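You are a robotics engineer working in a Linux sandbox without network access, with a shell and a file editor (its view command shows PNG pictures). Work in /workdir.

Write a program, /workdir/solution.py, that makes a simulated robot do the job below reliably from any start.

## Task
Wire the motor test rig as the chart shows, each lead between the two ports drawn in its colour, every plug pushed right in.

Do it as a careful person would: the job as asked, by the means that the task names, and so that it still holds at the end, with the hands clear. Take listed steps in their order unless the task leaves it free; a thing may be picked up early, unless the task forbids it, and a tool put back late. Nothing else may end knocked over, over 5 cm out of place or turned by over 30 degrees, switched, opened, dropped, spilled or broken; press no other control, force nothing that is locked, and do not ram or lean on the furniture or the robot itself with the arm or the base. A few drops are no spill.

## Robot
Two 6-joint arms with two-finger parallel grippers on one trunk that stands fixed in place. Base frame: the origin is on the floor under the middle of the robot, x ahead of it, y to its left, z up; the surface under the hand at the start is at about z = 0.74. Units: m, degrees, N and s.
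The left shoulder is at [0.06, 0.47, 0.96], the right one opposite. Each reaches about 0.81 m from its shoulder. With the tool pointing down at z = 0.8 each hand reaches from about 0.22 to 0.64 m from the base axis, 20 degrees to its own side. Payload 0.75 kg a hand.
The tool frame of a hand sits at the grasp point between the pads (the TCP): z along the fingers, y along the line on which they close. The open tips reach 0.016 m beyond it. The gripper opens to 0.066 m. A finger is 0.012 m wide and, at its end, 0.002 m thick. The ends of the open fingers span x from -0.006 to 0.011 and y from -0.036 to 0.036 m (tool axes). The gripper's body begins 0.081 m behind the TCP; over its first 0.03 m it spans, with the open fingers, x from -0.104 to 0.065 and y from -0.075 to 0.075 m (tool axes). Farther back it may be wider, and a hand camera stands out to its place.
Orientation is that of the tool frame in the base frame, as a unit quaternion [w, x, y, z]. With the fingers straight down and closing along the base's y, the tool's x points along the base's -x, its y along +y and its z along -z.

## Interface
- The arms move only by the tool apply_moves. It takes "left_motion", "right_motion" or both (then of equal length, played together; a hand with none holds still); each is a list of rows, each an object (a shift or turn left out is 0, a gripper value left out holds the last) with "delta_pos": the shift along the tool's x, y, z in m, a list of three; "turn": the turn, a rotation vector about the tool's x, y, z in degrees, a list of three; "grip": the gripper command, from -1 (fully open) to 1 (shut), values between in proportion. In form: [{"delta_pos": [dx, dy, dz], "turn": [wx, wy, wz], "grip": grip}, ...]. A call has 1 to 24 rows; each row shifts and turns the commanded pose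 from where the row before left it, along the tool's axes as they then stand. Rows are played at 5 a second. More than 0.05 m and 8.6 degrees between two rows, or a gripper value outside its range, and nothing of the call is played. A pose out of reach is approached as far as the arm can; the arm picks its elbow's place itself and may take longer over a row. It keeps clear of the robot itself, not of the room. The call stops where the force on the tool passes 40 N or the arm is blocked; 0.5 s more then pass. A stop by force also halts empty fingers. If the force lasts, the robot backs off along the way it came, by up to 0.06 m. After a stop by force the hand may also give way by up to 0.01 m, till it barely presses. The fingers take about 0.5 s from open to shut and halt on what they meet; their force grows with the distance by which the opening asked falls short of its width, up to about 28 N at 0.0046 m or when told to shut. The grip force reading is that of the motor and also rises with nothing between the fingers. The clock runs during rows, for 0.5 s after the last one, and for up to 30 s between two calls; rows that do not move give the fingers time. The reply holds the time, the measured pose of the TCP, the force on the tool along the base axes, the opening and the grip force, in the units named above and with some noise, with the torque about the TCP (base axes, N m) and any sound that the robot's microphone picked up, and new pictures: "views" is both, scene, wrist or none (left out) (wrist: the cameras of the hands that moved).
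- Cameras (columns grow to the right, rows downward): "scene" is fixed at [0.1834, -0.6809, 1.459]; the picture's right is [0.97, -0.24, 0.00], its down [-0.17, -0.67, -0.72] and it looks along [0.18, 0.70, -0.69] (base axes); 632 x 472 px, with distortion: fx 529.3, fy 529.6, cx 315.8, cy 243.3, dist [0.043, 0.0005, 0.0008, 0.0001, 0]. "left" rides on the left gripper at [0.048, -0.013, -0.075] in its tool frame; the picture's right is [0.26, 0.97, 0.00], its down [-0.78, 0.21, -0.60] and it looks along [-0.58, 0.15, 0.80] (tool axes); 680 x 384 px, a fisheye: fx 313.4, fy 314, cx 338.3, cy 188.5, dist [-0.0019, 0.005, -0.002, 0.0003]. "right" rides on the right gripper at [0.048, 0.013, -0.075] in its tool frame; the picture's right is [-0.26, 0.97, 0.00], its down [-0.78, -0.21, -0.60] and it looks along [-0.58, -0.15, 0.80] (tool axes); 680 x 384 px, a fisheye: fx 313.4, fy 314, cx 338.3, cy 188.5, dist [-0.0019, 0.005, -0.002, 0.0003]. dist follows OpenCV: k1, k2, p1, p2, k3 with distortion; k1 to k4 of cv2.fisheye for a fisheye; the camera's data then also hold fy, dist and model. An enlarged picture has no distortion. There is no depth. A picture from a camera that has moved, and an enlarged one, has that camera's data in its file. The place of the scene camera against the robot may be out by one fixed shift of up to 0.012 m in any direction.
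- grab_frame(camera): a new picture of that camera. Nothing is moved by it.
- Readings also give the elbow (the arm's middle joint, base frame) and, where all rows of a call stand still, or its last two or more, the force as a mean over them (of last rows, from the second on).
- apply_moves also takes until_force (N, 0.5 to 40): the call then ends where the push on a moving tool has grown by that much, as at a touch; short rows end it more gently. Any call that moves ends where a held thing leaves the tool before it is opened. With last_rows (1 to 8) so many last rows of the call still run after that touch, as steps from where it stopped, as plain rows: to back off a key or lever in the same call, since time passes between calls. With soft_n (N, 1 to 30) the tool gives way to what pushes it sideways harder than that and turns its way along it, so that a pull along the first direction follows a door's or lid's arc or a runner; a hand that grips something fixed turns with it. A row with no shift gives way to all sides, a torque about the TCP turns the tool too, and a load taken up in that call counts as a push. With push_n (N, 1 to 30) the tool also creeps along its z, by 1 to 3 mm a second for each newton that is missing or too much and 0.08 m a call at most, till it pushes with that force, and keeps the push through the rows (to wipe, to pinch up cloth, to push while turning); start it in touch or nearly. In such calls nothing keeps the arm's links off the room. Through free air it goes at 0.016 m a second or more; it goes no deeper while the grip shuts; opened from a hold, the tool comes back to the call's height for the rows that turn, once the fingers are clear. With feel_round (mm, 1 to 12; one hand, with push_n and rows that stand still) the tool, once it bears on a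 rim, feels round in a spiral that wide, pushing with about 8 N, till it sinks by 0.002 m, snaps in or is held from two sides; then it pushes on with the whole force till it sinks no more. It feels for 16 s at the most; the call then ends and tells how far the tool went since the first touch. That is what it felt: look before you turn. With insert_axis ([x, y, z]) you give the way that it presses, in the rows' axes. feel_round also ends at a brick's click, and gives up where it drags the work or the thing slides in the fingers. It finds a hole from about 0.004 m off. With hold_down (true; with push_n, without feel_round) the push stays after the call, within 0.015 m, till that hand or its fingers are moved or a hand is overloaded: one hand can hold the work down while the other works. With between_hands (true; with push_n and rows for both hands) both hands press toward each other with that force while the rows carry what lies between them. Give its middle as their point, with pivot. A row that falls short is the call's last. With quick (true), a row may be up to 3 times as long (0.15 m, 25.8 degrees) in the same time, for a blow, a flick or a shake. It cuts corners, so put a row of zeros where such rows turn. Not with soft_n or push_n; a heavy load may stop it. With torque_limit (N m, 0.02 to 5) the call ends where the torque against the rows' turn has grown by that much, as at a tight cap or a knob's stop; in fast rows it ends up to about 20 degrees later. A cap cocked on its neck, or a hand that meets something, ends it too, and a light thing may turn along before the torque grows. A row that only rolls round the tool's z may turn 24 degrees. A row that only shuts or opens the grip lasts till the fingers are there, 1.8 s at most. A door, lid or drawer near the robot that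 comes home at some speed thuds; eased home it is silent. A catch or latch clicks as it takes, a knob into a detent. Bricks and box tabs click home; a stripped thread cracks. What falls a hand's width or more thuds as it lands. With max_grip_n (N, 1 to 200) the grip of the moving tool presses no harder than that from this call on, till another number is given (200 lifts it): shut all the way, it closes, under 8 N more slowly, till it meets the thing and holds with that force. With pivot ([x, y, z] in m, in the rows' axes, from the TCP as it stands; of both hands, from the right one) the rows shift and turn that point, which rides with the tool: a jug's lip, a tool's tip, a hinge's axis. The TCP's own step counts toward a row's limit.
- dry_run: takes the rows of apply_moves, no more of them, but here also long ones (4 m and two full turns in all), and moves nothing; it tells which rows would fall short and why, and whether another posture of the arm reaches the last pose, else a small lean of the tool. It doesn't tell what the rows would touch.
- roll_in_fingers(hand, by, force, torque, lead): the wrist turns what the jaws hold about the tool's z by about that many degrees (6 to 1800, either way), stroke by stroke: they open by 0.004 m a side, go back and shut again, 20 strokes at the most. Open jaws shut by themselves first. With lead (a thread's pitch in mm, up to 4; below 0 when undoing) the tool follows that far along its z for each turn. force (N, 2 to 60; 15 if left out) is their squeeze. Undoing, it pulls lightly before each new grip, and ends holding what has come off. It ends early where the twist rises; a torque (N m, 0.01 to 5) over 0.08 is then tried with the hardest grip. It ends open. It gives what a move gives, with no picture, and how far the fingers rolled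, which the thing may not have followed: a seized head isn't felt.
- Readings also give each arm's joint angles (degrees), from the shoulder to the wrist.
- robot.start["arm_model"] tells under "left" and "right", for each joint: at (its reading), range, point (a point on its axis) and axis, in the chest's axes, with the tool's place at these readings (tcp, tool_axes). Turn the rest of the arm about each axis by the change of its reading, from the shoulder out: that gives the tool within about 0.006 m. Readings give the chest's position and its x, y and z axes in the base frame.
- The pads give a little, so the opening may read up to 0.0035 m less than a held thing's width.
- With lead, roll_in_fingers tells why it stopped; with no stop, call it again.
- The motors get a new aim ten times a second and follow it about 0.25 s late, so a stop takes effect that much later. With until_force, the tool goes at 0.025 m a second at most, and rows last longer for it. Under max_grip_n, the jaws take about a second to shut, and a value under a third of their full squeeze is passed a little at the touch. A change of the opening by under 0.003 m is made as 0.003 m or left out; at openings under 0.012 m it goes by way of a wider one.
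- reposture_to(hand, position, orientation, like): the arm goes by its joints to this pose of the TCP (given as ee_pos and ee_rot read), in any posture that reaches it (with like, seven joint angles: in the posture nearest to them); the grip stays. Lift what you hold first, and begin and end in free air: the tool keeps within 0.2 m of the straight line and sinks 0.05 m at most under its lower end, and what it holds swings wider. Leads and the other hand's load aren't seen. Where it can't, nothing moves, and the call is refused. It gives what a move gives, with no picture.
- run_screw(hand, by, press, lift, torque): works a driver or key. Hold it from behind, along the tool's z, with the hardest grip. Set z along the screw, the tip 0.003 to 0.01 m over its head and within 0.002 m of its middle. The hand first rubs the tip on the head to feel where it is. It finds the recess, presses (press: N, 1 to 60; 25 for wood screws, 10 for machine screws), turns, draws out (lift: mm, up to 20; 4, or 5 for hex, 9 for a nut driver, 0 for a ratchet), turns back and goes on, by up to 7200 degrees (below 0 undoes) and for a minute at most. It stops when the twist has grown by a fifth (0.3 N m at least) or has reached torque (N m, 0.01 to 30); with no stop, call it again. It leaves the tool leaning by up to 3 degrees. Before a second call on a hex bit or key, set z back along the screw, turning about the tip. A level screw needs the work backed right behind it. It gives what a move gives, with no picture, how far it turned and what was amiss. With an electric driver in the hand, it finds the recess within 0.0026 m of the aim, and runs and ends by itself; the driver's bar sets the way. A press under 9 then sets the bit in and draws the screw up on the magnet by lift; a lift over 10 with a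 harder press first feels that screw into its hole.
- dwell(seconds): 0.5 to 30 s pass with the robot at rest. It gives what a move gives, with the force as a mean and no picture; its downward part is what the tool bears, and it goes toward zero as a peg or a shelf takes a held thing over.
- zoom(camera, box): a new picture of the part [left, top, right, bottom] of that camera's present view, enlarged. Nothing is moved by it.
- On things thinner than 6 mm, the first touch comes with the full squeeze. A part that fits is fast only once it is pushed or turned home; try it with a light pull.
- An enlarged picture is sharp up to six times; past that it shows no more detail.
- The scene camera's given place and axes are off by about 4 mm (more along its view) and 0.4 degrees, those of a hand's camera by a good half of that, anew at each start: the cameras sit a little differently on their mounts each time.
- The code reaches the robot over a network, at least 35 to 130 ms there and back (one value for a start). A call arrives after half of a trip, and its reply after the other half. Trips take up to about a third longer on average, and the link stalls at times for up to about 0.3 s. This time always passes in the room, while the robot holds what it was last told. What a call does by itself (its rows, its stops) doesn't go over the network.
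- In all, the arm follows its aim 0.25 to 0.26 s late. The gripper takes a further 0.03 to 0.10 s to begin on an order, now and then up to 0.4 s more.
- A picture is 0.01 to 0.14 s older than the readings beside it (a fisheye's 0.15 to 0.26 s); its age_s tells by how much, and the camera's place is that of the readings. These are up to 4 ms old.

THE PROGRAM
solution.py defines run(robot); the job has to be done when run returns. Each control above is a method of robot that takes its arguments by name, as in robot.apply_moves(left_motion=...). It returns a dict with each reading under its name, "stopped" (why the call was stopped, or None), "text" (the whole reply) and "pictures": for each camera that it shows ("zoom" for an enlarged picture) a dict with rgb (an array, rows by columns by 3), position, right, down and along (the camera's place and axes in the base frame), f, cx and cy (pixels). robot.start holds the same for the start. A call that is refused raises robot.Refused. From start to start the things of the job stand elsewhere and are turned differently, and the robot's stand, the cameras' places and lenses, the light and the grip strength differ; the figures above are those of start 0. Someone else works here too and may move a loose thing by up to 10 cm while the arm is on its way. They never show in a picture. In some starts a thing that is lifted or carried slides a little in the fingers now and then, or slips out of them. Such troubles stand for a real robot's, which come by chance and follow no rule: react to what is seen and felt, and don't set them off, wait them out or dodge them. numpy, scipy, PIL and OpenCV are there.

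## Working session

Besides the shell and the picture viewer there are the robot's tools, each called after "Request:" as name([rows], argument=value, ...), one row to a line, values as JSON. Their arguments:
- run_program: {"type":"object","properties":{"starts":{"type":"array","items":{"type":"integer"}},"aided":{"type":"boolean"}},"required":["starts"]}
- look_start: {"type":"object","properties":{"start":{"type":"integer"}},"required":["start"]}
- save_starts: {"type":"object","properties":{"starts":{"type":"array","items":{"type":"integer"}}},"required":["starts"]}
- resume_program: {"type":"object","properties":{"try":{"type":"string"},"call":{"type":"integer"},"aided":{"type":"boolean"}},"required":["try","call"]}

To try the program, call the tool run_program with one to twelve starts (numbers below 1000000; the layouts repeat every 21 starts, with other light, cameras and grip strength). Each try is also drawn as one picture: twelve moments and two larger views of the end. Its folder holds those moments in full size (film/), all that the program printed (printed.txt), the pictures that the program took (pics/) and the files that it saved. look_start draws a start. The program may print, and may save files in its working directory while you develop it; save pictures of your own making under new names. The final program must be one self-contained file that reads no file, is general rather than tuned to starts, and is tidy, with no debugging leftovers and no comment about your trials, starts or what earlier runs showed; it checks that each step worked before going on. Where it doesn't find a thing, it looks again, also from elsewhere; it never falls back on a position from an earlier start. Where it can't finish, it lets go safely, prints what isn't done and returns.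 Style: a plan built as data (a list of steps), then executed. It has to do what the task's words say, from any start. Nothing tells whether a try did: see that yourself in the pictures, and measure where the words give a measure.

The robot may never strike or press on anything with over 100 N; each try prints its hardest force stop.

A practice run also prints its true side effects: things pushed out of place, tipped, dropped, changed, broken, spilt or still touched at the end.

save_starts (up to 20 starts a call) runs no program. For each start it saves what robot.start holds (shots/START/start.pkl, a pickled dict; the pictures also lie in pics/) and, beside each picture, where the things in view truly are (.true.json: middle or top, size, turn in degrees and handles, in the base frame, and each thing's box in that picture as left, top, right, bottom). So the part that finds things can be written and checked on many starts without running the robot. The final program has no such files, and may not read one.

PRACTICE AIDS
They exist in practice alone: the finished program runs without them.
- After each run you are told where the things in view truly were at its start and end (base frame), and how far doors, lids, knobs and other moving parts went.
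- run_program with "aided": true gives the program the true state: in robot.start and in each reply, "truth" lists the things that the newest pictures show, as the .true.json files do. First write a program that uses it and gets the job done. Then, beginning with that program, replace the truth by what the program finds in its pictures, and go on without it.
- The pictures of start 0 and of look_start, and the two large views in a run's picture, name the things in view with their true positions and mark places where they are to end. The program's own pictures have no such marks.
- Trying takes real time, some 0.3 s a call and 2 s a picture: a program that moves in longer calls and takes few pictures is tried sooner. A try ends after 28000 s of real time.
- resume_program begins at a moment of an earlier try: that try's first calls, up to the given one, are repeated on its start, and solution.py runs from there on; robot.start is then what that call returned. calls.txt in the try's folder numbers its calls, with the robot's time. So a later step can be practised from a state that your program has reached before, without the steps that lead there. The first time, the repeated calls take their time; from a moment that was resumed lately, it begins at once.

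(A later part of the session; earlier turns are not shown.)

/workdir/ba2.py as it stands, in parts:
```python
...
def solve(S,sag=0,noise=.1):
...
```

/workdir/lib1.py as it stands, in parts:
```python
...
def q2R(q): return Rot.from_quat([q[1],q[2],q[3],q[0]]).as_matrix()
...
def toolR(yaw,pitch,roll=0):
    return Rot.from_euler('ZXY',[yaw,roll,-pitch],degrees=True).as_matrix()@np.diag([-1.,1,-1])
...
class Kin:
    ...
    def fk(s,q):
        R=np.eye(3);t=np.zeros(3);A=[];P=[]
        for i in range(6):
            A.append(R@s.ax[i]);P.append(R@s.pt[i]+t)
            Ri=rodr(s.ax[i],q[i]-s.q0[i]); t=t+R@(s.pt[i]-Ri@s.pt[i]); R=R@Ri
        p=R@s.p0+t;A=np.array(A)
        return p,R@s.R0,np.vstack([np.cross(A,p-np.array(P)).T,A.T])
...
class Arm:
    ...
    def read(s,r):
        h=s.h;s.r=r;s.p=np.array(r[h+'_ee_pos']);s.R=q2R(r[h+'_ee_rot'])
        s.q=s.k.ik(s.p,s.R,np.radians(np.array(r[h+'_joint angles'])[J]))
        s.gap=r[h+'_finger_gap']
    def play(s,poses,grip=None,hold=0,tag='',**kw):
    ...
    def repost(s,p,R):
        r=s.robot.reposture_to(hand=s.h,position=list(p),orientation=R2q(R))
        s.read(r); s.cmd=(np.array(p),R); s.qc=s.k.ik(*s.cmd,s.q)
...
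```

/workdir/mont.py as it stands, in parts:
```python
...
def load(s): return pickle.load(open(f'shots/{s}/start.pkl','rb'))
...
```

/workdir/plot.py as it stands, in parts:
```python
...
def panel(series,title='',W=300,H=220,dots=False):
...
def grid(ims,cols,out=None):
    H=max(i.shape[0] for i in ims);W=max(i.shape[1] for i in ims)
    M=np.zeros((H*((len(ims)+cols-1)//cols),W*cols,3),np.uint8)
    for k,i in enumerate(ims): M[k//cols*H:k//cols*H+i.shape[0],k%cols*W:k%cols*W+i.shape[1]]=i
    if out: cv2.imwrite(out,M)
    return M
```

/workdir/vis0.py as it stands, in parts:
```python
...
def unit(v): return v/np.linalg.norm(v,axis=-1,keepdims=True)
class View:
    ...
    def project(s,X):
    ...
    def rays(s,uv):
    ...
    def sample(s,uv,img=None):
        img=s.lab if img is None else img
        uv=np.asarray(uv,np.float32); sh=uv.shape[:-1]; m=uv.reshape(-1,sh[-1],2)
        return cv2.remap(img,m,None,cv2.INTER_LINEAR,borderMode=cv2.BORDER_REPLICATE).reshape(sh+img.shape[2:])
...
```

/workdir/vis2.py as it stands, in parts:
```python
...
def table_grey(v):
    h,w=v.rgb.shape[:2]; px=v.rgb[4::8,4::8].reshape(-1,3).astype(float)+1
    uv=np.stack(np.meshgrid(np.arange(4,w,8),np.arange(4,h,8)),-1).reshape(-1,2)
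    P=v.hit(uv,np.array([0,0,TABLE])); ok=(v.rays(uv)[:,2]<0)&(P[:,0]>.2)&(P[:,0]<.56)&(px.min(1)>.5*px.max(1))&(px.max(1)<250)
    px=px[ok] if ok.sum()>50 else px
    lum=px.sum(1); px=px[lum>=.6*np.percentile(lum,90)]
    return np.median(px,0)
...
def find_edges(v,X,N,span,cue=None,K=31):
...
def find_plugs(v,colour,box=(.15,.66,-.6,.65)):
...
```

View /workdir/v/a.png

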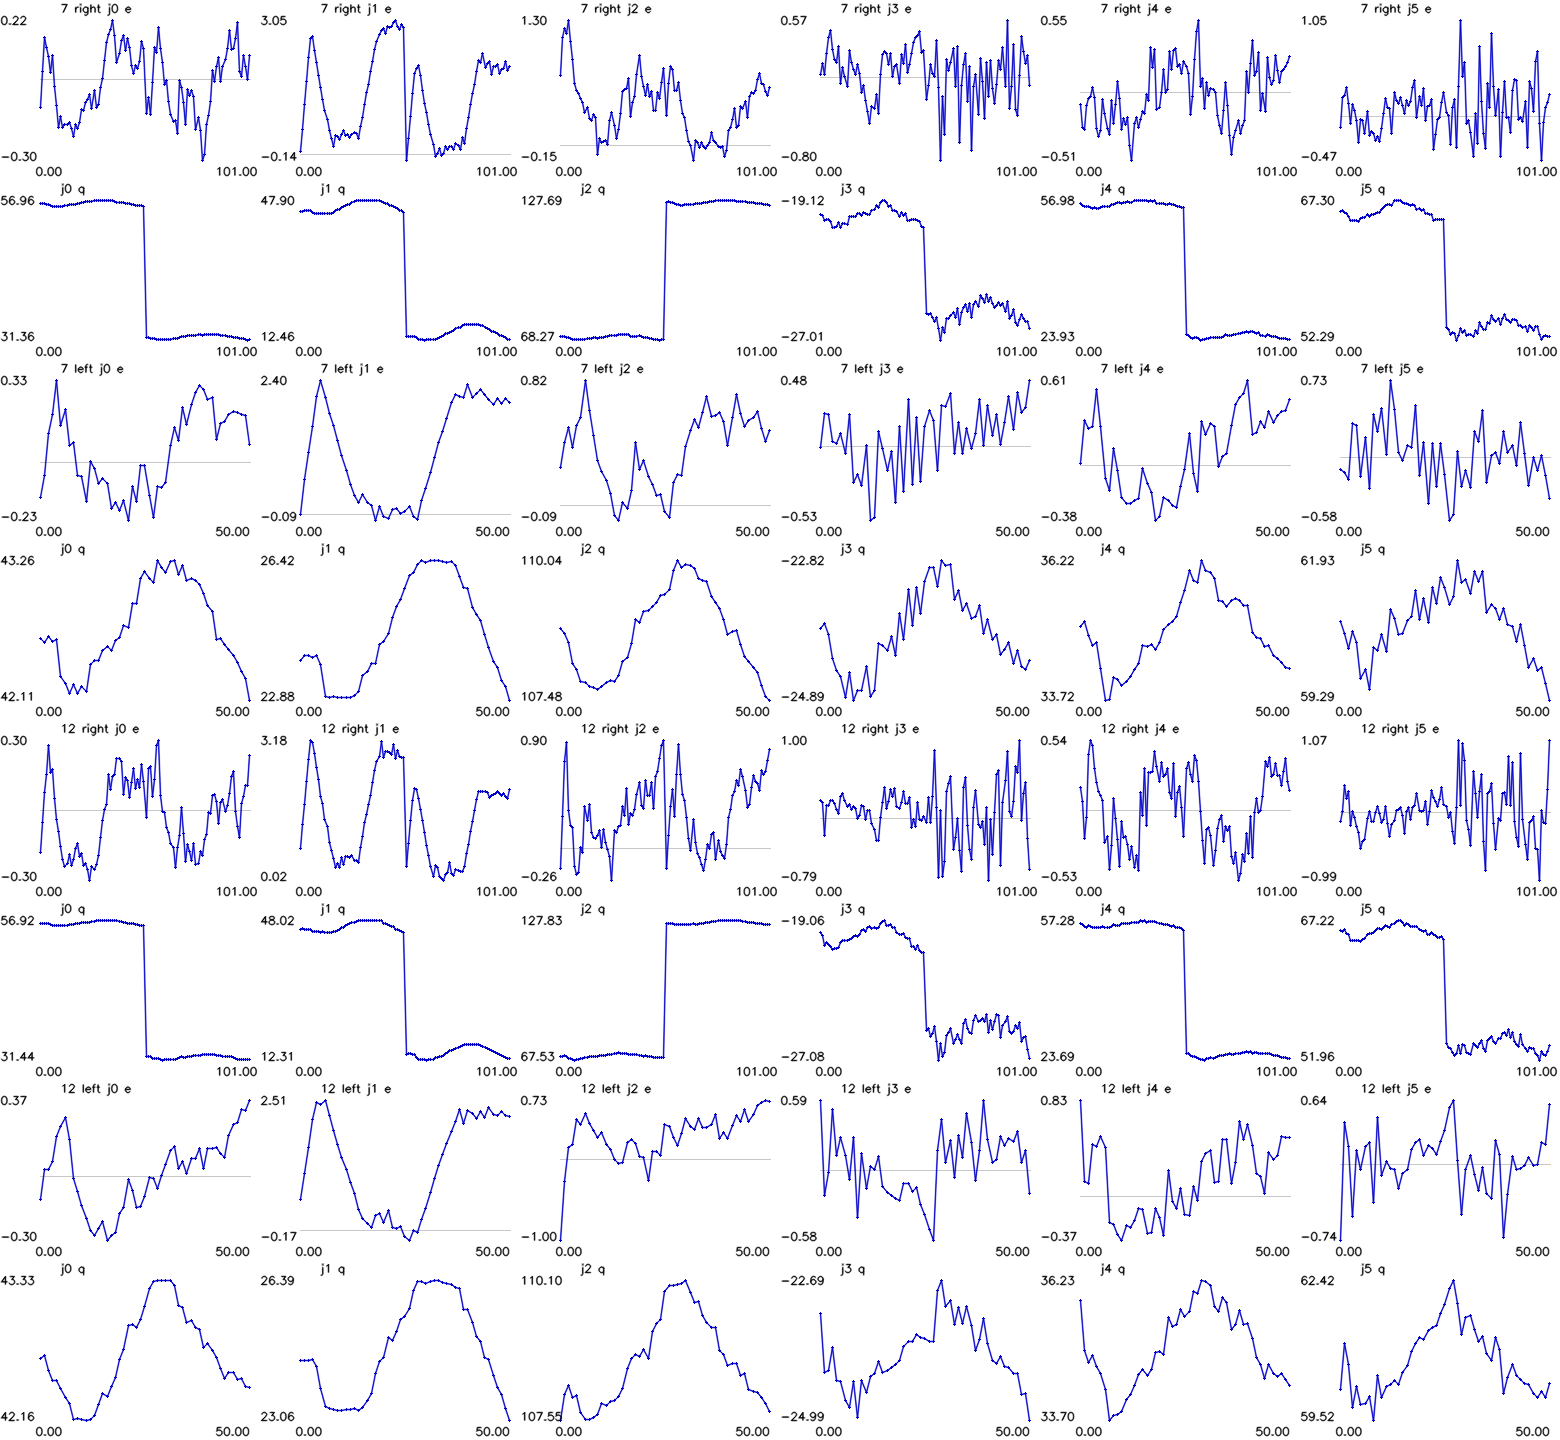

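```bash
cd /workdir; cat lib1.py > solution.py; cat >> solution.py <<'EOF'
def run(robot):
    D=[]
    for h,s in (('left',1),('right',-1)):
        A=Arm(robot,h); A.repost([.36,.36*s,.86],toolR(0,-15))
        for g in (-1,-.4,.1,.4,.65,1):
            r=A.play([A.cmd],grip=g,hold=4)
            n=robot.grab_frame(camera=h)['pictures'][h] if g in(-1,.1,.65) else None
            z=robot.zoom(camera=h,box=[190,20,490,320])['pictures']['zoom']
            D.append((h,g,{k:v for k,v in r.items() if k!='pictures'},n,z))
    pickle.dump((robot.start,D),open('data.pkl','wb'))
EOF
```

```text
(no output)
```

Request:
run_program(starts=[0,1,3,11])

```text
start 0: the program ran to its end; ended at 25 s after 32 calls; force stops 0; side effects: none; picture: runs/008_start0/film.png
truly, at the start (base frame, m): red test lead middle [0.265, 0.265, 0.743]; red plug middle [0.374, 0.322, 0.746], turned -74.0 degrees; red plug middle [0.388, 0.27, 0.746], turned -75.0 degrees; black test lead middle [0.275, 0.103, 0.743]; black plug middle [0.391, 0.096, 0.746], turned -107.0 degrees; black plug middle [0.388, 0.043, 0.746], turned -112.0 degrees; white test lead middle [0.313, -0.156, 0.743]; white plug middle [0.432, -0.182, 0.746], turned -115.0 degrees; white plug middle [0.409, -0.231, 0.746], turned -115.0 degrees; yellow test lead middle [0.301, 0.19, 0.743]; yellow plug middle [0.43, 0.214, 0.746], turned -90.0 degrees; yellow plug middle [0.411, 0.162, 0.746], turned -89.0 degrees; blue test lead middle [0.269, -0.289, 0.743]; blue plug middle [0.392, -0.29, 0.746], turned -103.0 degrees; blue plug middle [0.38, -0.343, 0.746], turned -103.0 degrees; green test lead middle [0.283, -0.044, 0.743]
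truly, at the end (base frame, m): red test lead middle [0.265, 0.265, 0.743]; red plug middle [0.374, 0.322, 0.746], turned -74.0 degrees; red plug middle [0.388, 0.27, 0.746], turned -75.0 degrees; black test lead middle [0.275, 0.103, 0.743]; black plug middle [0.391, 0.096, 0.746], turned -107.0 degrees; black plug middle [0.388, 0.043, 0.746], turned -112.0 degrees; white test lead middle [0.313, -0.156, 0.743]; white plug middle [0.432, -0.182, 0.746], turned -115.0 degrees; white plug middle [0.409, -0.231, 0.746], turned -115.0 degrees; yellow test lead middle [0.301, 0.19, 0.743]; yellow plug middle [0.43, 0.214, 0.746], turned -90.0 degrees; yellow plug middle [0.411, 0.162, 0.746], turned -89.0 degrees; blue test lead middle [0.269, -0.289, 0.743]; blue plug middle [0.392, -0.29, 0.746], turned -103.0 degrees; blue plug middle [0.38, -0.343, 0.746], turned -103.0 degrees; green test lead middle [0.283, -0.044, 0.743]

start 1: the program ran to its end; ended at 27 s after 32 calls; force stops 0; side effects: none; picture: runs/008_start1/film.png
truly, at the start (base frame, m): red test lead middle [0.471, 0.506, 0.743]; red plug middle [0.586, 0.548, 0.746], turned -83.0 degrees; red plug middle [0.593, 0.495, 0.746], turned -83.0 degrees; black test lead middle [0.312, 0.235, 0.744]; black plug middle [0.429, 0.208, 0.746], turned -117.0 degrees; black plug middle [0.411, 0.159, 0.746], turned -119.0 degrees; white test lead middle [0.356, 0.002, 0.743]; white plug middle [0.476, -0.006, 0.746], turned -106.0 degrees; white plug middle [0.465, -0.06, 0.746], turned -111.0 degrees; yellow test lead middle [0.357, 0.29, 0.743]; yellow plug middle [0.478, 0.313, 0.746], turned -92.0 degrees; yellow plug middle [0.475, 0.259, 0.746], turned -91.0 degrees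; blue test lead middle [0.446, -0.239, 0.743]; blue plug middle [0.561, -0.195, 0.746], turned -82.0 degrees; blue plug middle [0.569, -0.249, 0.746], turned -82.0 degrees; green test lead middle [0.304, 0.079, 0.744]
truly, at the end (base frame, m): red test lead middle [0.471, 0.506, 0.743]; red plug middle [0.586, 0.548, 0.746], turned -83.0 degrees; red plug middle [0.593, 0.495, 0.746], turned -83.0 degrees; black test lead middle [0.312, 0.235, 0.744]; black plug middle [0.429, 0.208, 0.746], turned -117.0 degrees; black plug middle [0.411, 0.159, 0.746], turned -119.0 degrees; white test lead middle [0.356, 0.002, 0.743]; white plug middle [0.476, -0.006, 0.746], turned -106.0 degrees; white plug middle [0.465, -0.06, 0.746], turned -111.0 degrees; yellow test lead middle [0.357, 0.29, 0.743]; yellow plug middle [0.478, 0.313, 0.746], turned -92.0 degrees; yellow plug middle [0.475, 0.259, 0.746], turned -91.0 degrees; blue test lead middle [0.446, -0.239, 0.743]; blue plug middle [0.561, -0.195, 0.746], turned -82.0 degrees; blue plug middle [0.569, -0.249, 0.746], turned -82.0 degrees; green test lead middle [0.304, 0.079, 0.744]

start 3: the program ran to its end; ended at 26 s after 32 calls; force stops 0; side effects: none; picture: runs/008_start3/film.png
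truly, at the start (base frame, m): red test lead middle [0.294, 0.349, 0.743]; red plug middle [0.394, 0.426, 0.746], turned -66.0 degrees; red plug middle [0.414, 0.366, 0.746], turned -65.0 degrees; black test lead middle [0.343, 0.173, 0.743]; black plug middle [0.456, 0.218, 0.746], turned -80.0 degrees; black plug middle [0.466, 0.165, 0.746], turned -80.0 degrees; white test lead middle [0.361, -0.087, 0.743]; white plug middle [0.467, -0.026, 0.746], turned -73.0 degrees; white plug middle [0.483, -0.077, 0.746], turned -73.0 degrees; yellow test lead middle [0.361, 0.315, 0.744]; yellow plug middle [0.463, 0.323, 0.746], turned -111.0 degrees; yellow plug middle [0.49, 0.264, 0.746], turned -105.0 degrees; blue test lead middle [0.273, -0.261, 0.743]; blue plug middle [0.359, -0.173, 0.746], turned -57.0 degrees; blue plug middle [0.388, -0.218, 0.746], turned -57.0 degrees; green test lead middle [0.327, 0.083, 0.743]
truly, at the end (base frame, m): red test lead middle [0.294, 0.349, 0.743]; red plug middle [0.394, 0.426, 0.746], turned -66.0 degrees; red plug middle [0.414, 0.366, 0.746], turned -65.0 degrees; black test lead middle [0.343, 0.173, 0.743]; black plug middle [0.456, 0.218, 0.746], turned -80.0 degrees; black plug middle [0.466, 0.165, 0.746], turned -80.0 degrees; white test lead middle [0.361, -0.087, 0.743]; white plug middle [0.467, -0.026, 0.746], turned -73.0 degrees; white plug middle [0.483, -0.077, 0.746], turned -73.0 degrees; yellow test lead middle [0.361, 0.315, 0.744]; yellow plug middle [0.463, 0.323, 0.746], turned -111.0 degrees; yellow plug middle [0.49, 0.264, 0.746], turned -105.0 degrees; blue test lead middle [0.273, -0.261, 0.743]; blue plug middle [0.359, -0.173, 0.746], turned -57.0 degrees; blue plug middle [0.388,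 -0.218, 0.746], turned -57.0 degrees; green test lead middle [0.327, 0.083, 0.743]

start 11: the program ran to its end; ended at 26 s after 32 calls; force stops 0; side effects: none; picture: runs/008_start11/film.png
truly, at the start (base frame, m): red test lead middle [0.271, 0.429, 0.743]; red plug middle [0.388, 0.47, 0.746], turned -83.0 degrees; red plug middle [0.392, 0.416, 0.746], turned -78.0 degrees; black test lead middle [0.362, 0.147, 0.743]; black plug middle [0.47, 0.206, 0.746], turned -74.0 degrees; black plug middle [0.485, 0.154, 0.746], turned -74.0 degrees; white test lead middle [0.362, -0.063, 0.743]; white plug middle [0.465, 0.002, 0.746], turned -71.0 degrees; white plug middle [0.483, -0.049, 0.746], turned -71.0 degrees; yellow test lead middle [0.355, 0.376, 0.744]; yellow plug middle [0.475, 0.386, 0.746], turned -98.0 degrees; yellow plug middle [0.472, 0.337, 0.746], turned -97.0 degrees; blue test lead middle [0.329, -0.207, 0.743]; blue plug middle [0.406, -0.111, 0.746], turned -51.0 degrees; blue plug middle [0.439, -0.153, 0.746], turned -51.0 degrees; green test lead middle [0.349, 0.049, 0.743]
truly, at the end (base frame, m): red test lead middle [0.271, 0.429, 0.743]; red plug middle [0.388, 0.47, 0.746], turned -83.0 degrees; red plug middle [0.392, 0.416, 0.746], turned -78.0 degrees; black test lead middle [0.362, 0.147, 0.743]; black plug middle [0.47, 0.206, 0.746], turned -74.0 degrees; black plug middle [0.485, 0.154, 0.746], turned -74.0 degrees; white test lead middle [0.362, -0.063, 0.743]; white plug middle [0.465, 0.002, 0.746], turned -71.0 degrees; white plug middle [0.483, -0.049, 0.746], turned -71.0 degrees; yellow test lead middle [0.355, 0.376, 0.744]; yellow plug middle [0.475, 0.386, 0.746], turned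 -98.0 degrees; blue test lead middle [0.329, -0.207, 0.743]; blue plug middle [0.406, -0.111, 0.746], turned -51.0 degrees; blue plug middle [0.439, -0.153, 0.746], turned -51.0 degrees; green test lead middle [0.349, 0.049, 0.743]; green plug middle [0.463, 0.094, 0.746], turned -81.0 degrees
```

```bash
cd /workdir; cat > t.py <<'EOF'
import pickle,cv2,numpy as np
from plot import grid
st,D=pickle.load(open('runs/008_start0/data.pkl','rb'))
print([(d[1],d[2][d[0]+'_finger_gap']) for d in D])
ims=[]
for d in D[6:]:
    im=((d[4]['rgb'][::-1,::-1,::-1]/255.)**.55*255).astype(np.uint8); ims.append(cv2.resize(im,None,fx=.75,fy=.75,interpolation=cv2.INTER_AREA))
grid(ims,3,'v/a.png')
EOF
python3 t.py
```

```text
[(-1, 0.0661), (-0.4, 0.0459), (0.1, 0.03), (0.4, 0.0199), (0.65, 0.012), (1, 0.0), (-1, 0.0661), (-0.4, 0.0459), (0.1, 0.03), (0.4, 0.0199), (0.65, 0.012), (1, 0.0)]
```

View /workdir/v/a.png

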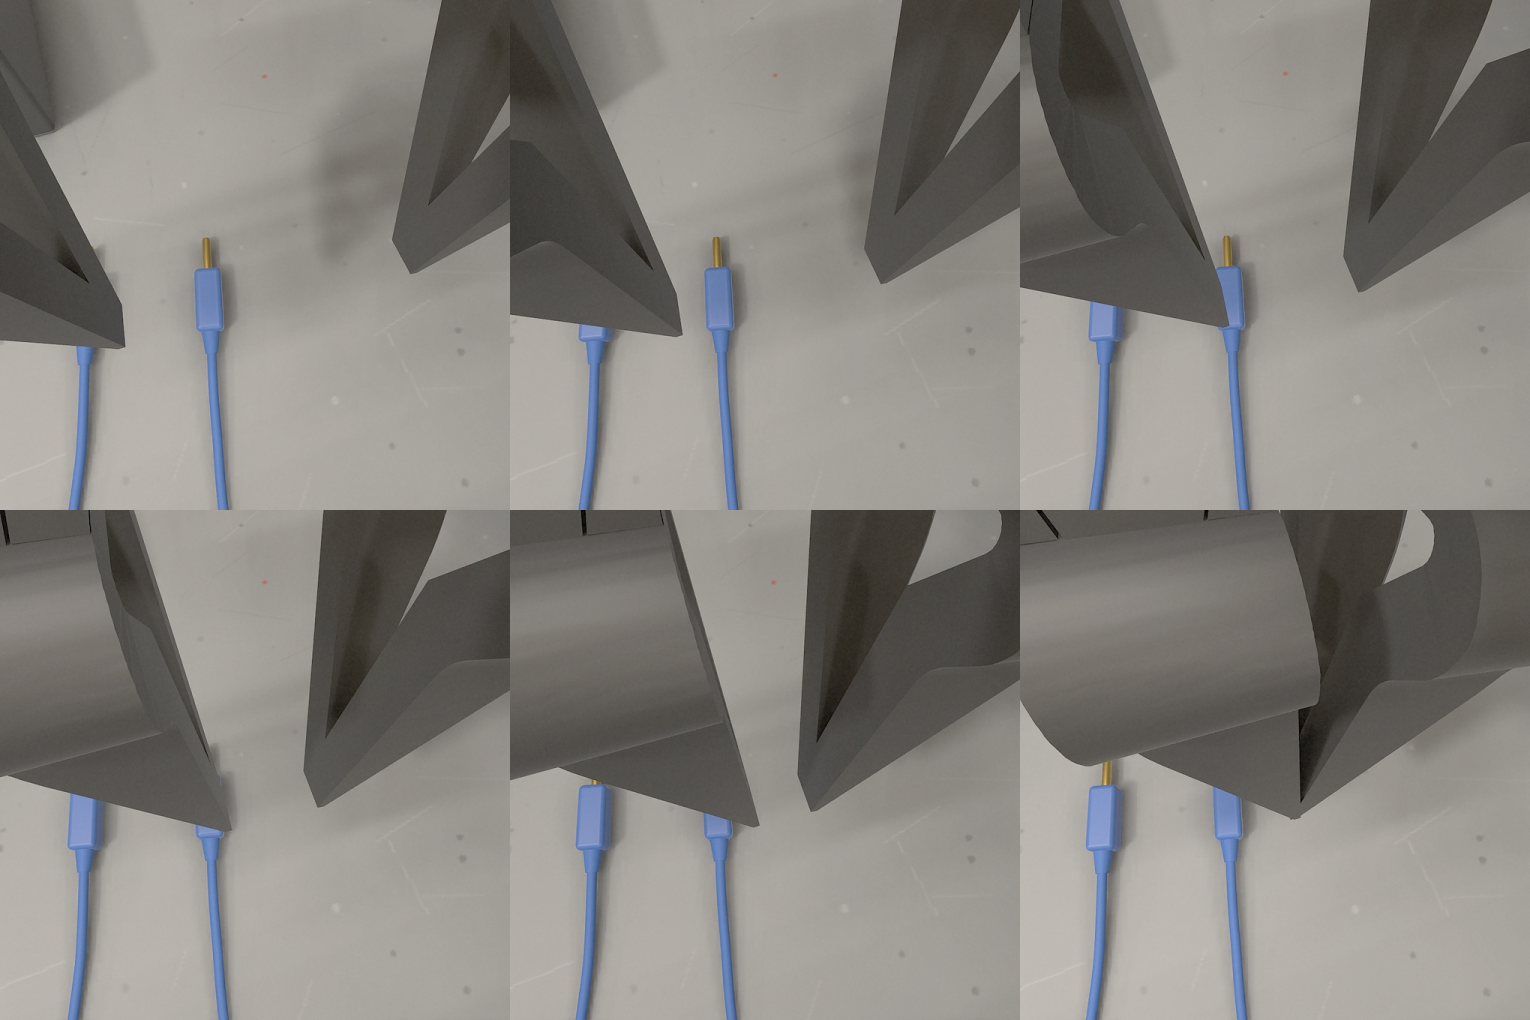

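```bash
cd /workdir; cat > fing.py <<'EOF'
from rig0 import *
from lib1 import q2R
from plot import grid
P=[]
for k,s in enumerate((0,1,3,11)):
    st,D=pickle.load(open(f'runs/008_start{s}/data.pkl','rb'))
    for h,g,r,n,z in D:
        v=View(z); T=q2R(r[h+'_ee_rot']); v.o=T.T@(v.o-r[h+'_ee_pos']); v.R=T.T@v.R; v.o0=v.o.copy()
        if g<.5: P.append((2*k+(h=='right'),r[h+'_finger_gap'],v))
def px(x,y): return np.array([679-x/.75,679-y/.75])
def tri(obs):
    A=0;b=0
    for v,off,uv in obs:
        d=v.rays(uv); M=np.eye(3)-np.outer(d,d); A=A+M; b=b+M@(v.o-[0,off,0])
    return np.linalg.solve(A,b)*1000
v=P[4][2]; print(v.o)
print('B',tri([(v,-.033,px(122,303)),(v,.033,px(392,240))]),'C',tri([(v,-.033,px(124,348)),(v,.033,px(412,274))]))
v2=P[7][2]
print('B',tri([(v,-.033,px(392,240)),(v,.033,px(122,303))]),'C',tri([(v,-.033,px(412,274)),(v,.033,px(124,348))]))
for a,sg in(((443,0),-1),((0,80),1),((510,222),-1),((0,340),1)): print(v.hit(px(*a),np.array([0,.033*sg,0]),np.array([0,1.,0]))*1000,v.rays(px(*a)))
EOF
python3 fing.py
```

```text
[ 0.0488  0.0121 -0.0746]
B [  98.612    26.6294 -164.9228] C [  87.8699   26.4433 -163.9048]
B [-0.9159 -2.3609 15.8153] C [ 9.8262 -2.1748 14.7973]
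[ -9.3801 -33.     -40.1183] [-0.716  -0.555   0.4234]
[ -8.5326  33.     -38.2524] [-0.8078  0.2937  0.511 ]
[ 21.8712 -33.     -22.946 ] [-0.3662 -0.6126  0.7005]
[ 26.4158  33.     -31.9745] [-0.4276  0.3978  0.8117]
```

```bash
cd /workdir; sed -i '/^def px/,$d' fing.py; cat >> fing.py <<'EOF'
def lines(m,gap,sg):
    # m: xb,zb,xc,zc,slopeA, c2y, c2z, dx, dy
    B=np.array([m[0],0,m[1]]);C=np.array([m[2],0,m[3]]);A=B+[m[4],0,-.04];C2=np.array([m[2],m[5],m[3]]);D=C2+[m[6],m[7],-.025]
    return [((a+[0,gap/2,0])*[1,sg,1],(b+[0,gap/2,0])*[1,sg,1]) for a,b in((A,B),(B,C),(C2,D))]
def pts(m,gap,o):
    X=[];N=[]
    for sg in(-1,1):
        L=lines(m,gap,sg); mid=(L[0][0]+L[2][1])/2
        for (a,b),n in zip(L,(16,8,16)):
            t=np.linspace(.12,.88,n)[:,None]; nn=unit(np.cross(a-o,b-o)); nn*=-np.sign(nn@(mid-o))
            X.append(a+t*(b-a));N.append(np.tile(nn,(n,1)))
    return np.concatenate(X),np.concatenate(N)
m=np.array([-.001,.016,.0105,.016,-.006,.001,.009,.016]); off=np.zeros((8,3)); off[1]=[0,2.3e-3,0]
for it,span in enumerate((.005,.004,.003,.002,.001,.0006,.0005)):
    obs=[]
    for k,gap,v in P:
        v.o=v.o0+off[k]; X,N=pts(m,gap,v.o)
        d,g=find_edges(v,X,N,span,lambda uv:-np.log(v.sample(uv)[...,0]+5)*1.5,K=61); Y=X+N*d[:,None]; uv=v.project(Y)
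        obs.append((unit(Y-v.o),(uv>3).all(1)&(uv<676).all(1)))
    def res(x):
        out=[]
        for (k,gap,v),(D,ok) in zip(P,obs):
            o=v.o0+x[8+3*k:11+3*k]; X,N=pts(x[:8],gap,o); out.append(((D*N).sum(1)*np.linalg.norm(X-o,axis=1))[ok]*1000)
        return np.r_[np.concatenate(out),x[8:]*20,(x[1]+x[3]-.032)*1e4,(x[2]-.011)*1e4]
    x=least_squares(res,np.r_[m,off.ravel()],loss='cauchy',f_scale=span*200,x_scale=.001,max_nfev=10).x; m=x[:8]; off=x[8:].reshape(8,3)
    print(m*1000,np.percentile(np.abs(res(x)),[50,80,95]))
print(off*1000,off.mean(0)*1000)
ims=[]
for k,gap,v in P[4:8]+P[16:18]:
    v.o=v.o0+off[k]; im=v.rgb[:,:,::-1].copy()
    for u in v.project(pts(m,gap,v.o)[0]): cv2.circle(im,tuple(np.round(u).astype(int)),2,(255,0,255),-1)
    ims.append(cv2.resize(im[::-1,::-1],None,fx=.6,fy=.6,interpolation=cv2.INTER_AREA))
grid(ims,3,'v/a.png')
EOF
python3 fing.py
```

```text
[-1.3856 18.6729  9.5343 17.6664 -5.848  -2.2066  5.7926 16.7447] [0.5263 1.5332 6.3842]
[-1.6156 18.0884  9.5641 17.9515 -5.6067 -1.5831  3.4662 15.6648] [0.206  0.5572 1.7852]
[ 0.5757 17.2891 10.995  17.6256 -5.2902  0.7025  4.9538 11.3382] [0.1794 0.5042 1.5251]
[ 0.6276 15.8603 10.9998 16.0052 -4.8518  1.2417  5.0715 10.8511] [0.1587 0.4873 1.4955]
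[ 0.6014 16.1486 10.9999 16.2026 -4.3848  1.4921  5.0685 10.8545] [0.1378 0.4623 0.9512]
[ 0.7373 15.8258 10.9999 15.9054 -4.715   1.58    4.9978 10.9613] [0.1285 0.4107 0.5768]
[ 0.7351 16.0025 10.9999 15.9768 -4.6447  1.6284  5.0311 10.8958] [0.1241 0.3736 0.4823]
[[ 2.4009  0.7734  0.8972]
 [ 1.5512  1.6839  1.0603]
 [ 3.5461  0.4333 -0.8013]
 [ 6.5013 -1.8774 -4.908 ]
 [ 2.0143 -1.3597 -0.3866]
 [ 6.0129 -0.307  -1.2567]
 [ 5.339  -2.7876 -0.7037]
 [ 2.0621 -0.7786 -0.5948]] [ 3.6785 -0.5275 -0.8367]
```

View /workdir/v/a.png

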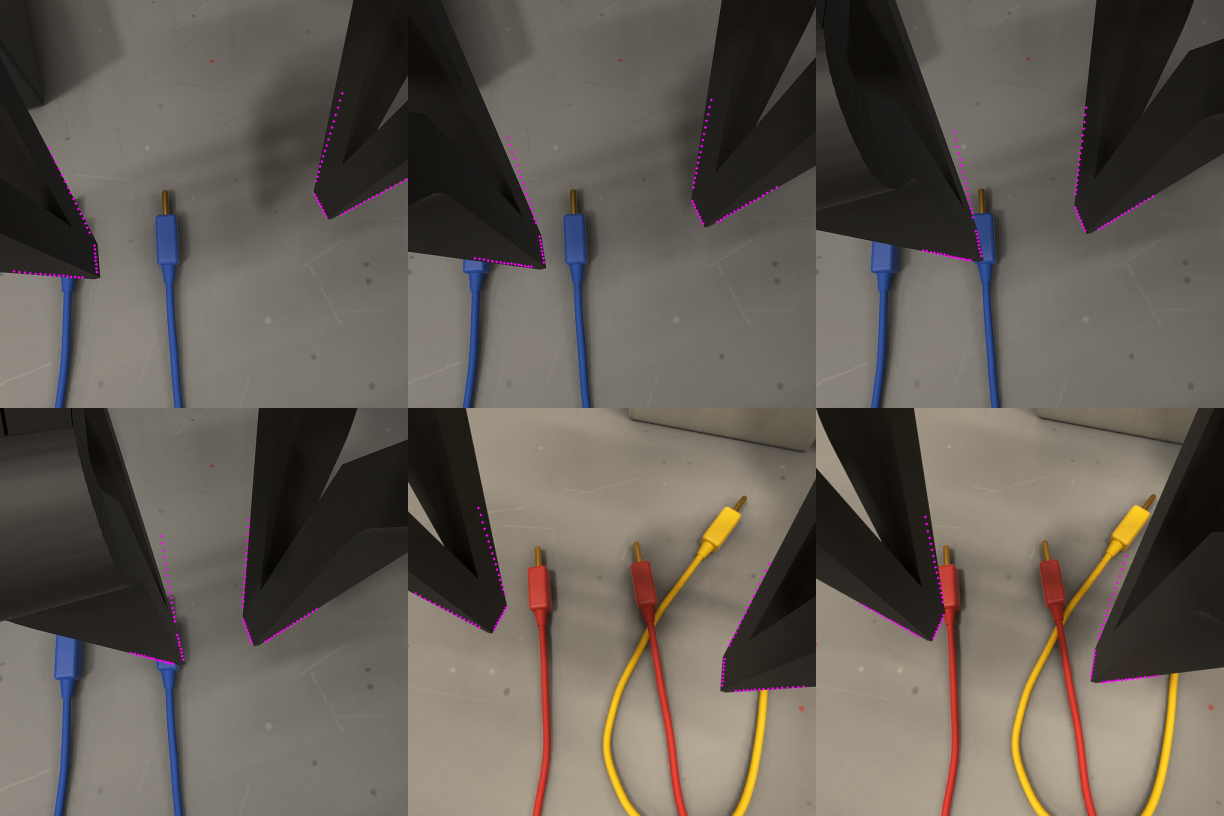

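```bash
cd /workdir; sed -i '/^def lines/,$d' fing.py; cat >> fing.py <<'EOF'
def lines(m,gap,sg):
    m=m[:11] if sg>0 else m[11:]
    B=np.array([m[0],m[9],m[1]]);C=np.array([m[2],m[10],m[3]]);A=B+[m[4],m[8],-.04];C2=np.array([m[2],m[5],m[3]]);D=C2+[m[6],m[7],-.025]
    return [((a+[0,gap/2,0])*[1,sg,1],(b+[0,gap/2,0])*[1,sg,1]) for a,b in((A,B),(B,C),(C2,D))]
def pts(m,gap,o):
    X=[];N=[]
    for sg in(-1,1):
        L=lines(m,gap,sg); mid=(L[0][0]+L[2][1])/2
        for (a,b),n in zip(L,(16,8,16)):
            t=np.linspace(.12,.88,n)[:,None]; nn=unit(np.cross(a-o,b-o)); nn*=-np.sign(nn@(mid-o))
            X.append(a+t*(b-a));N.append(np.tile(nn,(n,1)))
    return np.concatenate(X),np.concatenate(N)
m=np.tile([-.001,.016,.0105,.016,-.012,.001,.005,.011,.001,0,0],2); off=np.zeros((8,3)); off[1]=[0,2.3e-3,0]
for it,span in enumerate((.005,.004,.003,.003,.002,.002,.001,.0006,.0005)):
    obs=[]
    for k,gap,v in P:
        v.o=v.o0+off[k]; X,N=pts(m,gap,v.o)
        d,g=find_edges(v,X,N,span,lambda uv:-np.log(v.sample(uv)[...,0]+5)*1.5,K=61); Y=X+N*d[:,None]; uv=v.project(Y)
        obs.append((unit(Y-v.o),(uv>3).all(1)&(uv<676).all(1)))
    def res(x):
        out=[]
        for (k,gap,v),(D,ok) in zip(P,obs):
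            o=v.o0+x[22+3*k:25+3*k]; X,N=pts(x[:22],gap,o); out.append(((D*N).sum(1)*np.linalg.norm(X-o,axis=1))[ok]*1000)
        return np.r_[np.concatenate(out),x[22:]*50,(x[9]-x[20])*1e3,(x[10]-x[21])*1e3]
    x=least_squares(res,np.r_[m,off.ravel()],loss='cauchy',f_scale=span*200,x_scale=.001,max_nfev=10).x; m=x[:22]; off=x[22:].reshape(8,3)
print(m.reshape(2,11)*1000,np.percentile(np.abs(res(x)),[50,80,95]))
print(off*1000,off.mean(0)*1000)
ims=[]
for k,gap,v in P[4:8]+P[16:18]:
    v.o=v.o0+off[k]; im=v.rgb[:,:,::-1].copy()
    for u in v.project(pts(m,gap,v.o)[0]): cv2.circle(im,tuple(np.round(u).astype(int)),2,(255,0,255),-1)
    ims.append(cv2.resize(im[::-1,::-1],None,fx=.6,fy=.6,interpolation=cv2.INTER_AREA))
grid(ims,3,'v/a.png')
EOF
python3 fing.py
```

```text
[[ -1.8927  16.13     7.5652  16.308  -14.815    2.7497   5.045   10.8877   4.2219  -0.1636  -0.1143]
 [ -1.7538  15.9054   8.1849  16.0732 -14.4889   1.3868   5.1798  10.5225   4.0632  -0.1741  -0.1061]] [0.072  0.1773 0.4029]
[[-0.4394  0.474   0.5647]
 [-1.1454  1.9277  0.8635]
 [ 0.0395  0.5112  0.7055]
 [ 3.8149 -1.6469 -5.1932]
 [-1.0066 -1.5195 -0.2248]
 [ 3.0278 -0.2964 -0.7507]
 [ 2.1244 -2.9252  0.1242]
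 [-0.808  -0.6202 -0.4771]] [ 0.7009 -0.5119 -0.5485]
```

```bash
cd /workdir; python3 - <<'EOF'
s=open('fing.py').read()
s=s.replace("m=m[:11] if sg>0 else m[11:]","e=m[22:]*(gap-.033)/.033; m=m[:11] if sg>0 else m[11:22]; gap=gap+e[0]")
s=s.replace("A=B+[m[4],m[8],-.04]","A=B+[m[4],m[8]+e[1],-.04]").replace("D=C2+[m[6],m[7],-.025]","D=C2+[m[6],m[7]+e[2],-.025]")
s=s.replace("(a+[0,gap/2,0])","(a+[e[3],gap/2,e[4]])").replace("(b+[0,gap/2,0])","(b+[e[3],gap/2,e[4]])")
s=s.replace("m=np.tile([-.001,.016,.0105,.016,-.012,.001,.005,.011,.001,0,0],2)","m=np.r_[np.tile([-.0018,.016,.008,.016,-.0146,.002,.005,.011,.004,0,0],2),np.zeros(5)]")
s=s.replace("x[22+3*k:25+3*k]","x[27+3*k:30+3*k]").replace("x[:22]","x[:27]").replace("x[22:]*50","x[27:]*50,x[22]*1e4").replace("x[22:].resh","x[27:].resh").replace("m.reshape(2,11)*1000","m[:22].reshape(2,11)*1000,m[22:]*1000")
s=s.replace("print(off*1000","r=res(x)\nprint(off*1000")
open('fing.py','w').write(s)
EOF
python3 fing.py
```

```text
[[ -1.8691  15.7846   7.6977  16.0413 -14.4074   2.4608   4.961   11.1121   4.1143  -0.2262  -0.1743]
 [ -1.486   15.2364   8.3098  15.3458 -14.2732   1.6089   5.0284  10.8219   3.979   -0.2376  -0.1652]] [-0.0018 -0.1082 -0.0088 -0.1487  0.6354] [0.0679 0.1609 0.3966]
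[[-0.508   0.5358  0.6569]
 [-1.2439  1.8179  0.766 ]
 [ 0.0323  0.5673  0.6407]
 [ 3.752  -1.7487 -5.2842]
 [-1.2486 -1.3799  0.3408]
 [ 2.9364 -0.3828 -0.7424]
 [ 2.0869 -2.8599  0.0864]
 [-0.5605 -0.583  -1.4231]] [ 0.6558 -0.5042 -0.6199]
```

View /workdir/v/a.png

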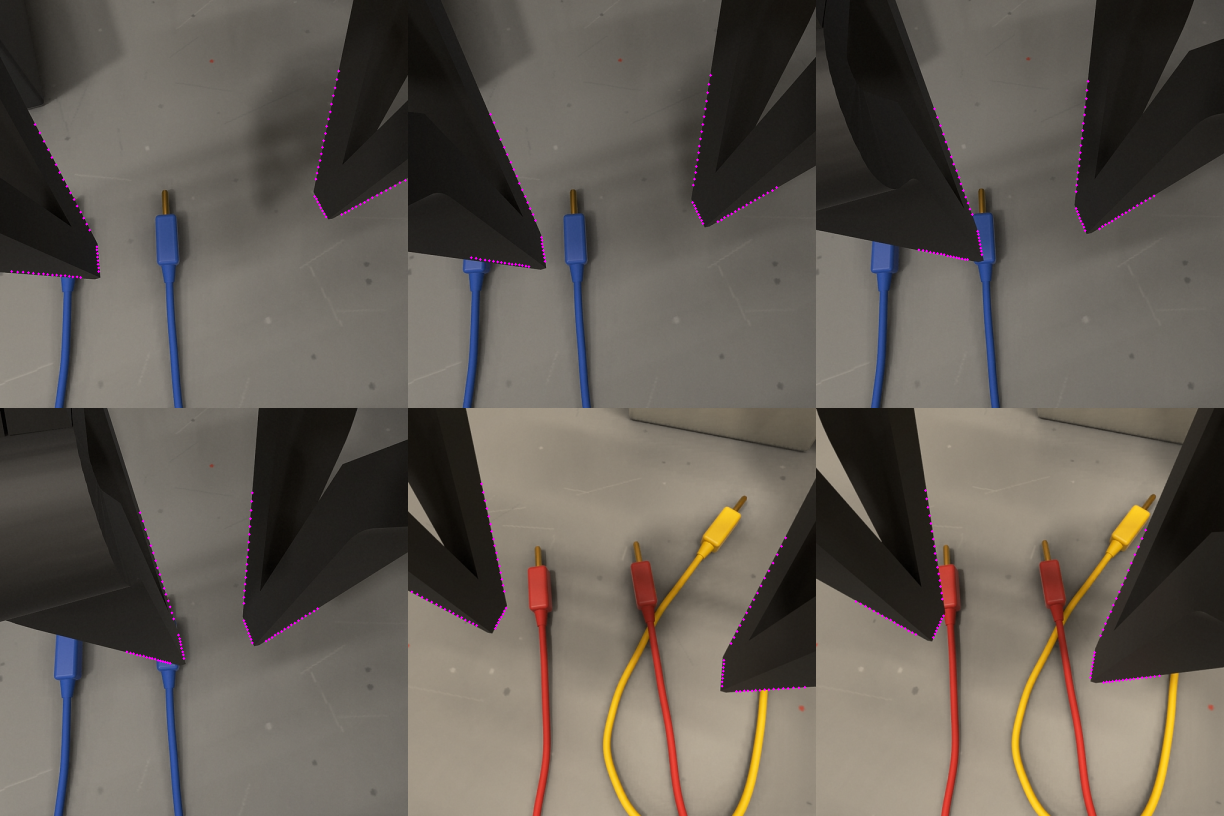

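```bash
cd /workdir; cat > t.py <<'EOF'
from rig0 import *
from plot import *
F=pickle.load(open('feat2.pkl','rb')); C={c:[] for c in('red','yellow','blue','black','white','green')}; PIN=[]
for s in F:
    st,D=pickle.load(open(f'runs/007_start{s}/data.pkl','rb')); gs=[]
    for f in F[s]:
        v=View(D[f[0]][2]); g=table_grey(v); gs.append(g); I=v.rgb.astype(np.float32)
        L=[(pl[0],pl[3],pl[4]) for pl in f[7]]
        if f[1][:3]=='low': L+=[('green',p,R) for sc,p,R,_ in find_plugs(v,'green') if sc>.8]
        for col,p,R in L:
            X=p+np.array([[x,y,.006] for x in(-.008,0,.008) for y in(-.002,.002)])@R.T
            C[col].append((np.median(v.sample(v.project(X),I),0)+3)/g)
            if np.linalg.norm(p-v.o)<.17: PIN.append((np.median(v.sample(v.project(p+np.array([[x,0,0] for x in(.022,.024,.026)])@R.T),I),0)+3)/g)
    print(s,np.percentile(gs,[10,90],axis=0).round().tolist())
C['pin']=PIN
for c,a in C.items():
    a=np.array(a); t=a.max(1)
    print(c,len(a),'top',np.percentile(t,[3,50,97]).round(2),'r',np.percentile(a[:,0]/t,[3,50,97]).round(2),'g',np.percentile(a[:,1]/t,[3,50,97]).round(2),'b',np.percentile(a[:,2]/t,[3,50,97]).round(2))
EOF
python3 t.py
```

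```text
0 [[130.0, 125.0, 117.0], [179.0, 174.0, 169.0]]
1 [[141.0, 133.0, 127.0], [190.0, 188.0, 185.0]]
3 [[150.0, 144.0, 129.0], [189.0, 181.0, 164.0]]
11 [[192.0, 189.0, 182.0], [225.0, 216.0, 208.0]]
15 [[135.0, 138.0, 138.0], [179.0, 176.0, 172.0]]
16 [[148.0, 144.0, 136.0], [184.0, 177.0, 165.0]]
red 74 top [1.13 1.33 1.47] r [1. 1. 1.] g [0.32 0.38 0.53] b [0.28 0.35 0.49]
yellow 95 top [1.23 1.45 1.64] r [0.96 1.   1.  ] g [0.85 0.95 1.  ] b [0.19 0.44 0.72]
blue 82 top [0.99 1.25 1.54] r [0.27 0.32 0.49] g [0.49 0.52 0.63] b [1. 1. 1.]
black 115 top [0.3  0.41 0.6 ] r [0.98 1.   1.  ] g [0.94 0.97 0.99] b [0.89 0.96 1.  ]
white 140 top [1.21 1.54 1.8 ] r [0.88 0.96 1.  ] g [0.92 0.98 1.  ] b [0.94 1.   1.  ]
green 28 top [0.78 1.08 1.22] r [0.36 0.44 0.58] g [1. 1. 1.] b [0.51 0.55 0.67]
pin 56 top [0.34 0.79 1.22] r [1. 1. 1.] g [0.7  0.75 0.96] b [0.24 0.3  0.87]
```

```bash
cd /workdir; cat > t.py <<'EOF'
from lib1 import *
from plot import *
ims=[]
for run in ('006_start7','006_start12','005_start0'):
    try: st,L=pickle.load(open(f'runs/{run}/log.pkl','rb'))
    except Exception as e: print(e); continue
    K={h:Kin(st,h) for h in('left','right')}
    E=np.array([l[5]-l[4] for l in L if not l[6]['stopped']]); T=np.array([K[l[1]].fk(l[5])[2].T@np.r_[l[6][l[1]+'_contact_force'],l[6][l[1]+'_wrist_torque']] for l in L if not l[6]['stopped']])
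    for j in range(6):
        ims.append(panel([(np.degrees(E[:,j]),T[:,j])],f'{run} j{j}',W=260,H=200,dots=True))
    print(run,[np.polyfit(E[:,j],T[:,j],1).round(2).tolist() for j in range(6)])
grid(ims,6,'v/a.png')
EOF
python3 t.py
```

```text
006_start7 [[26.32, 0.07], [70.46, -1.19], [108.73, -0.65], [15.34, 0.03], [32.5, -0.05], [2.43, 0.01]]
006_start12 [[43.98, 0.02], [65.31, -1.18], [83.28, -0.36], [7.86, 0.0], [29.1, -0.11], [1.58, -0.0]]
005_start0 [[74.77, 0.62], [18.67, 0.93], [102.13, -1.81], [2.75, 0.23], [14.19, 0.01], [0.75, -0.0]]
```

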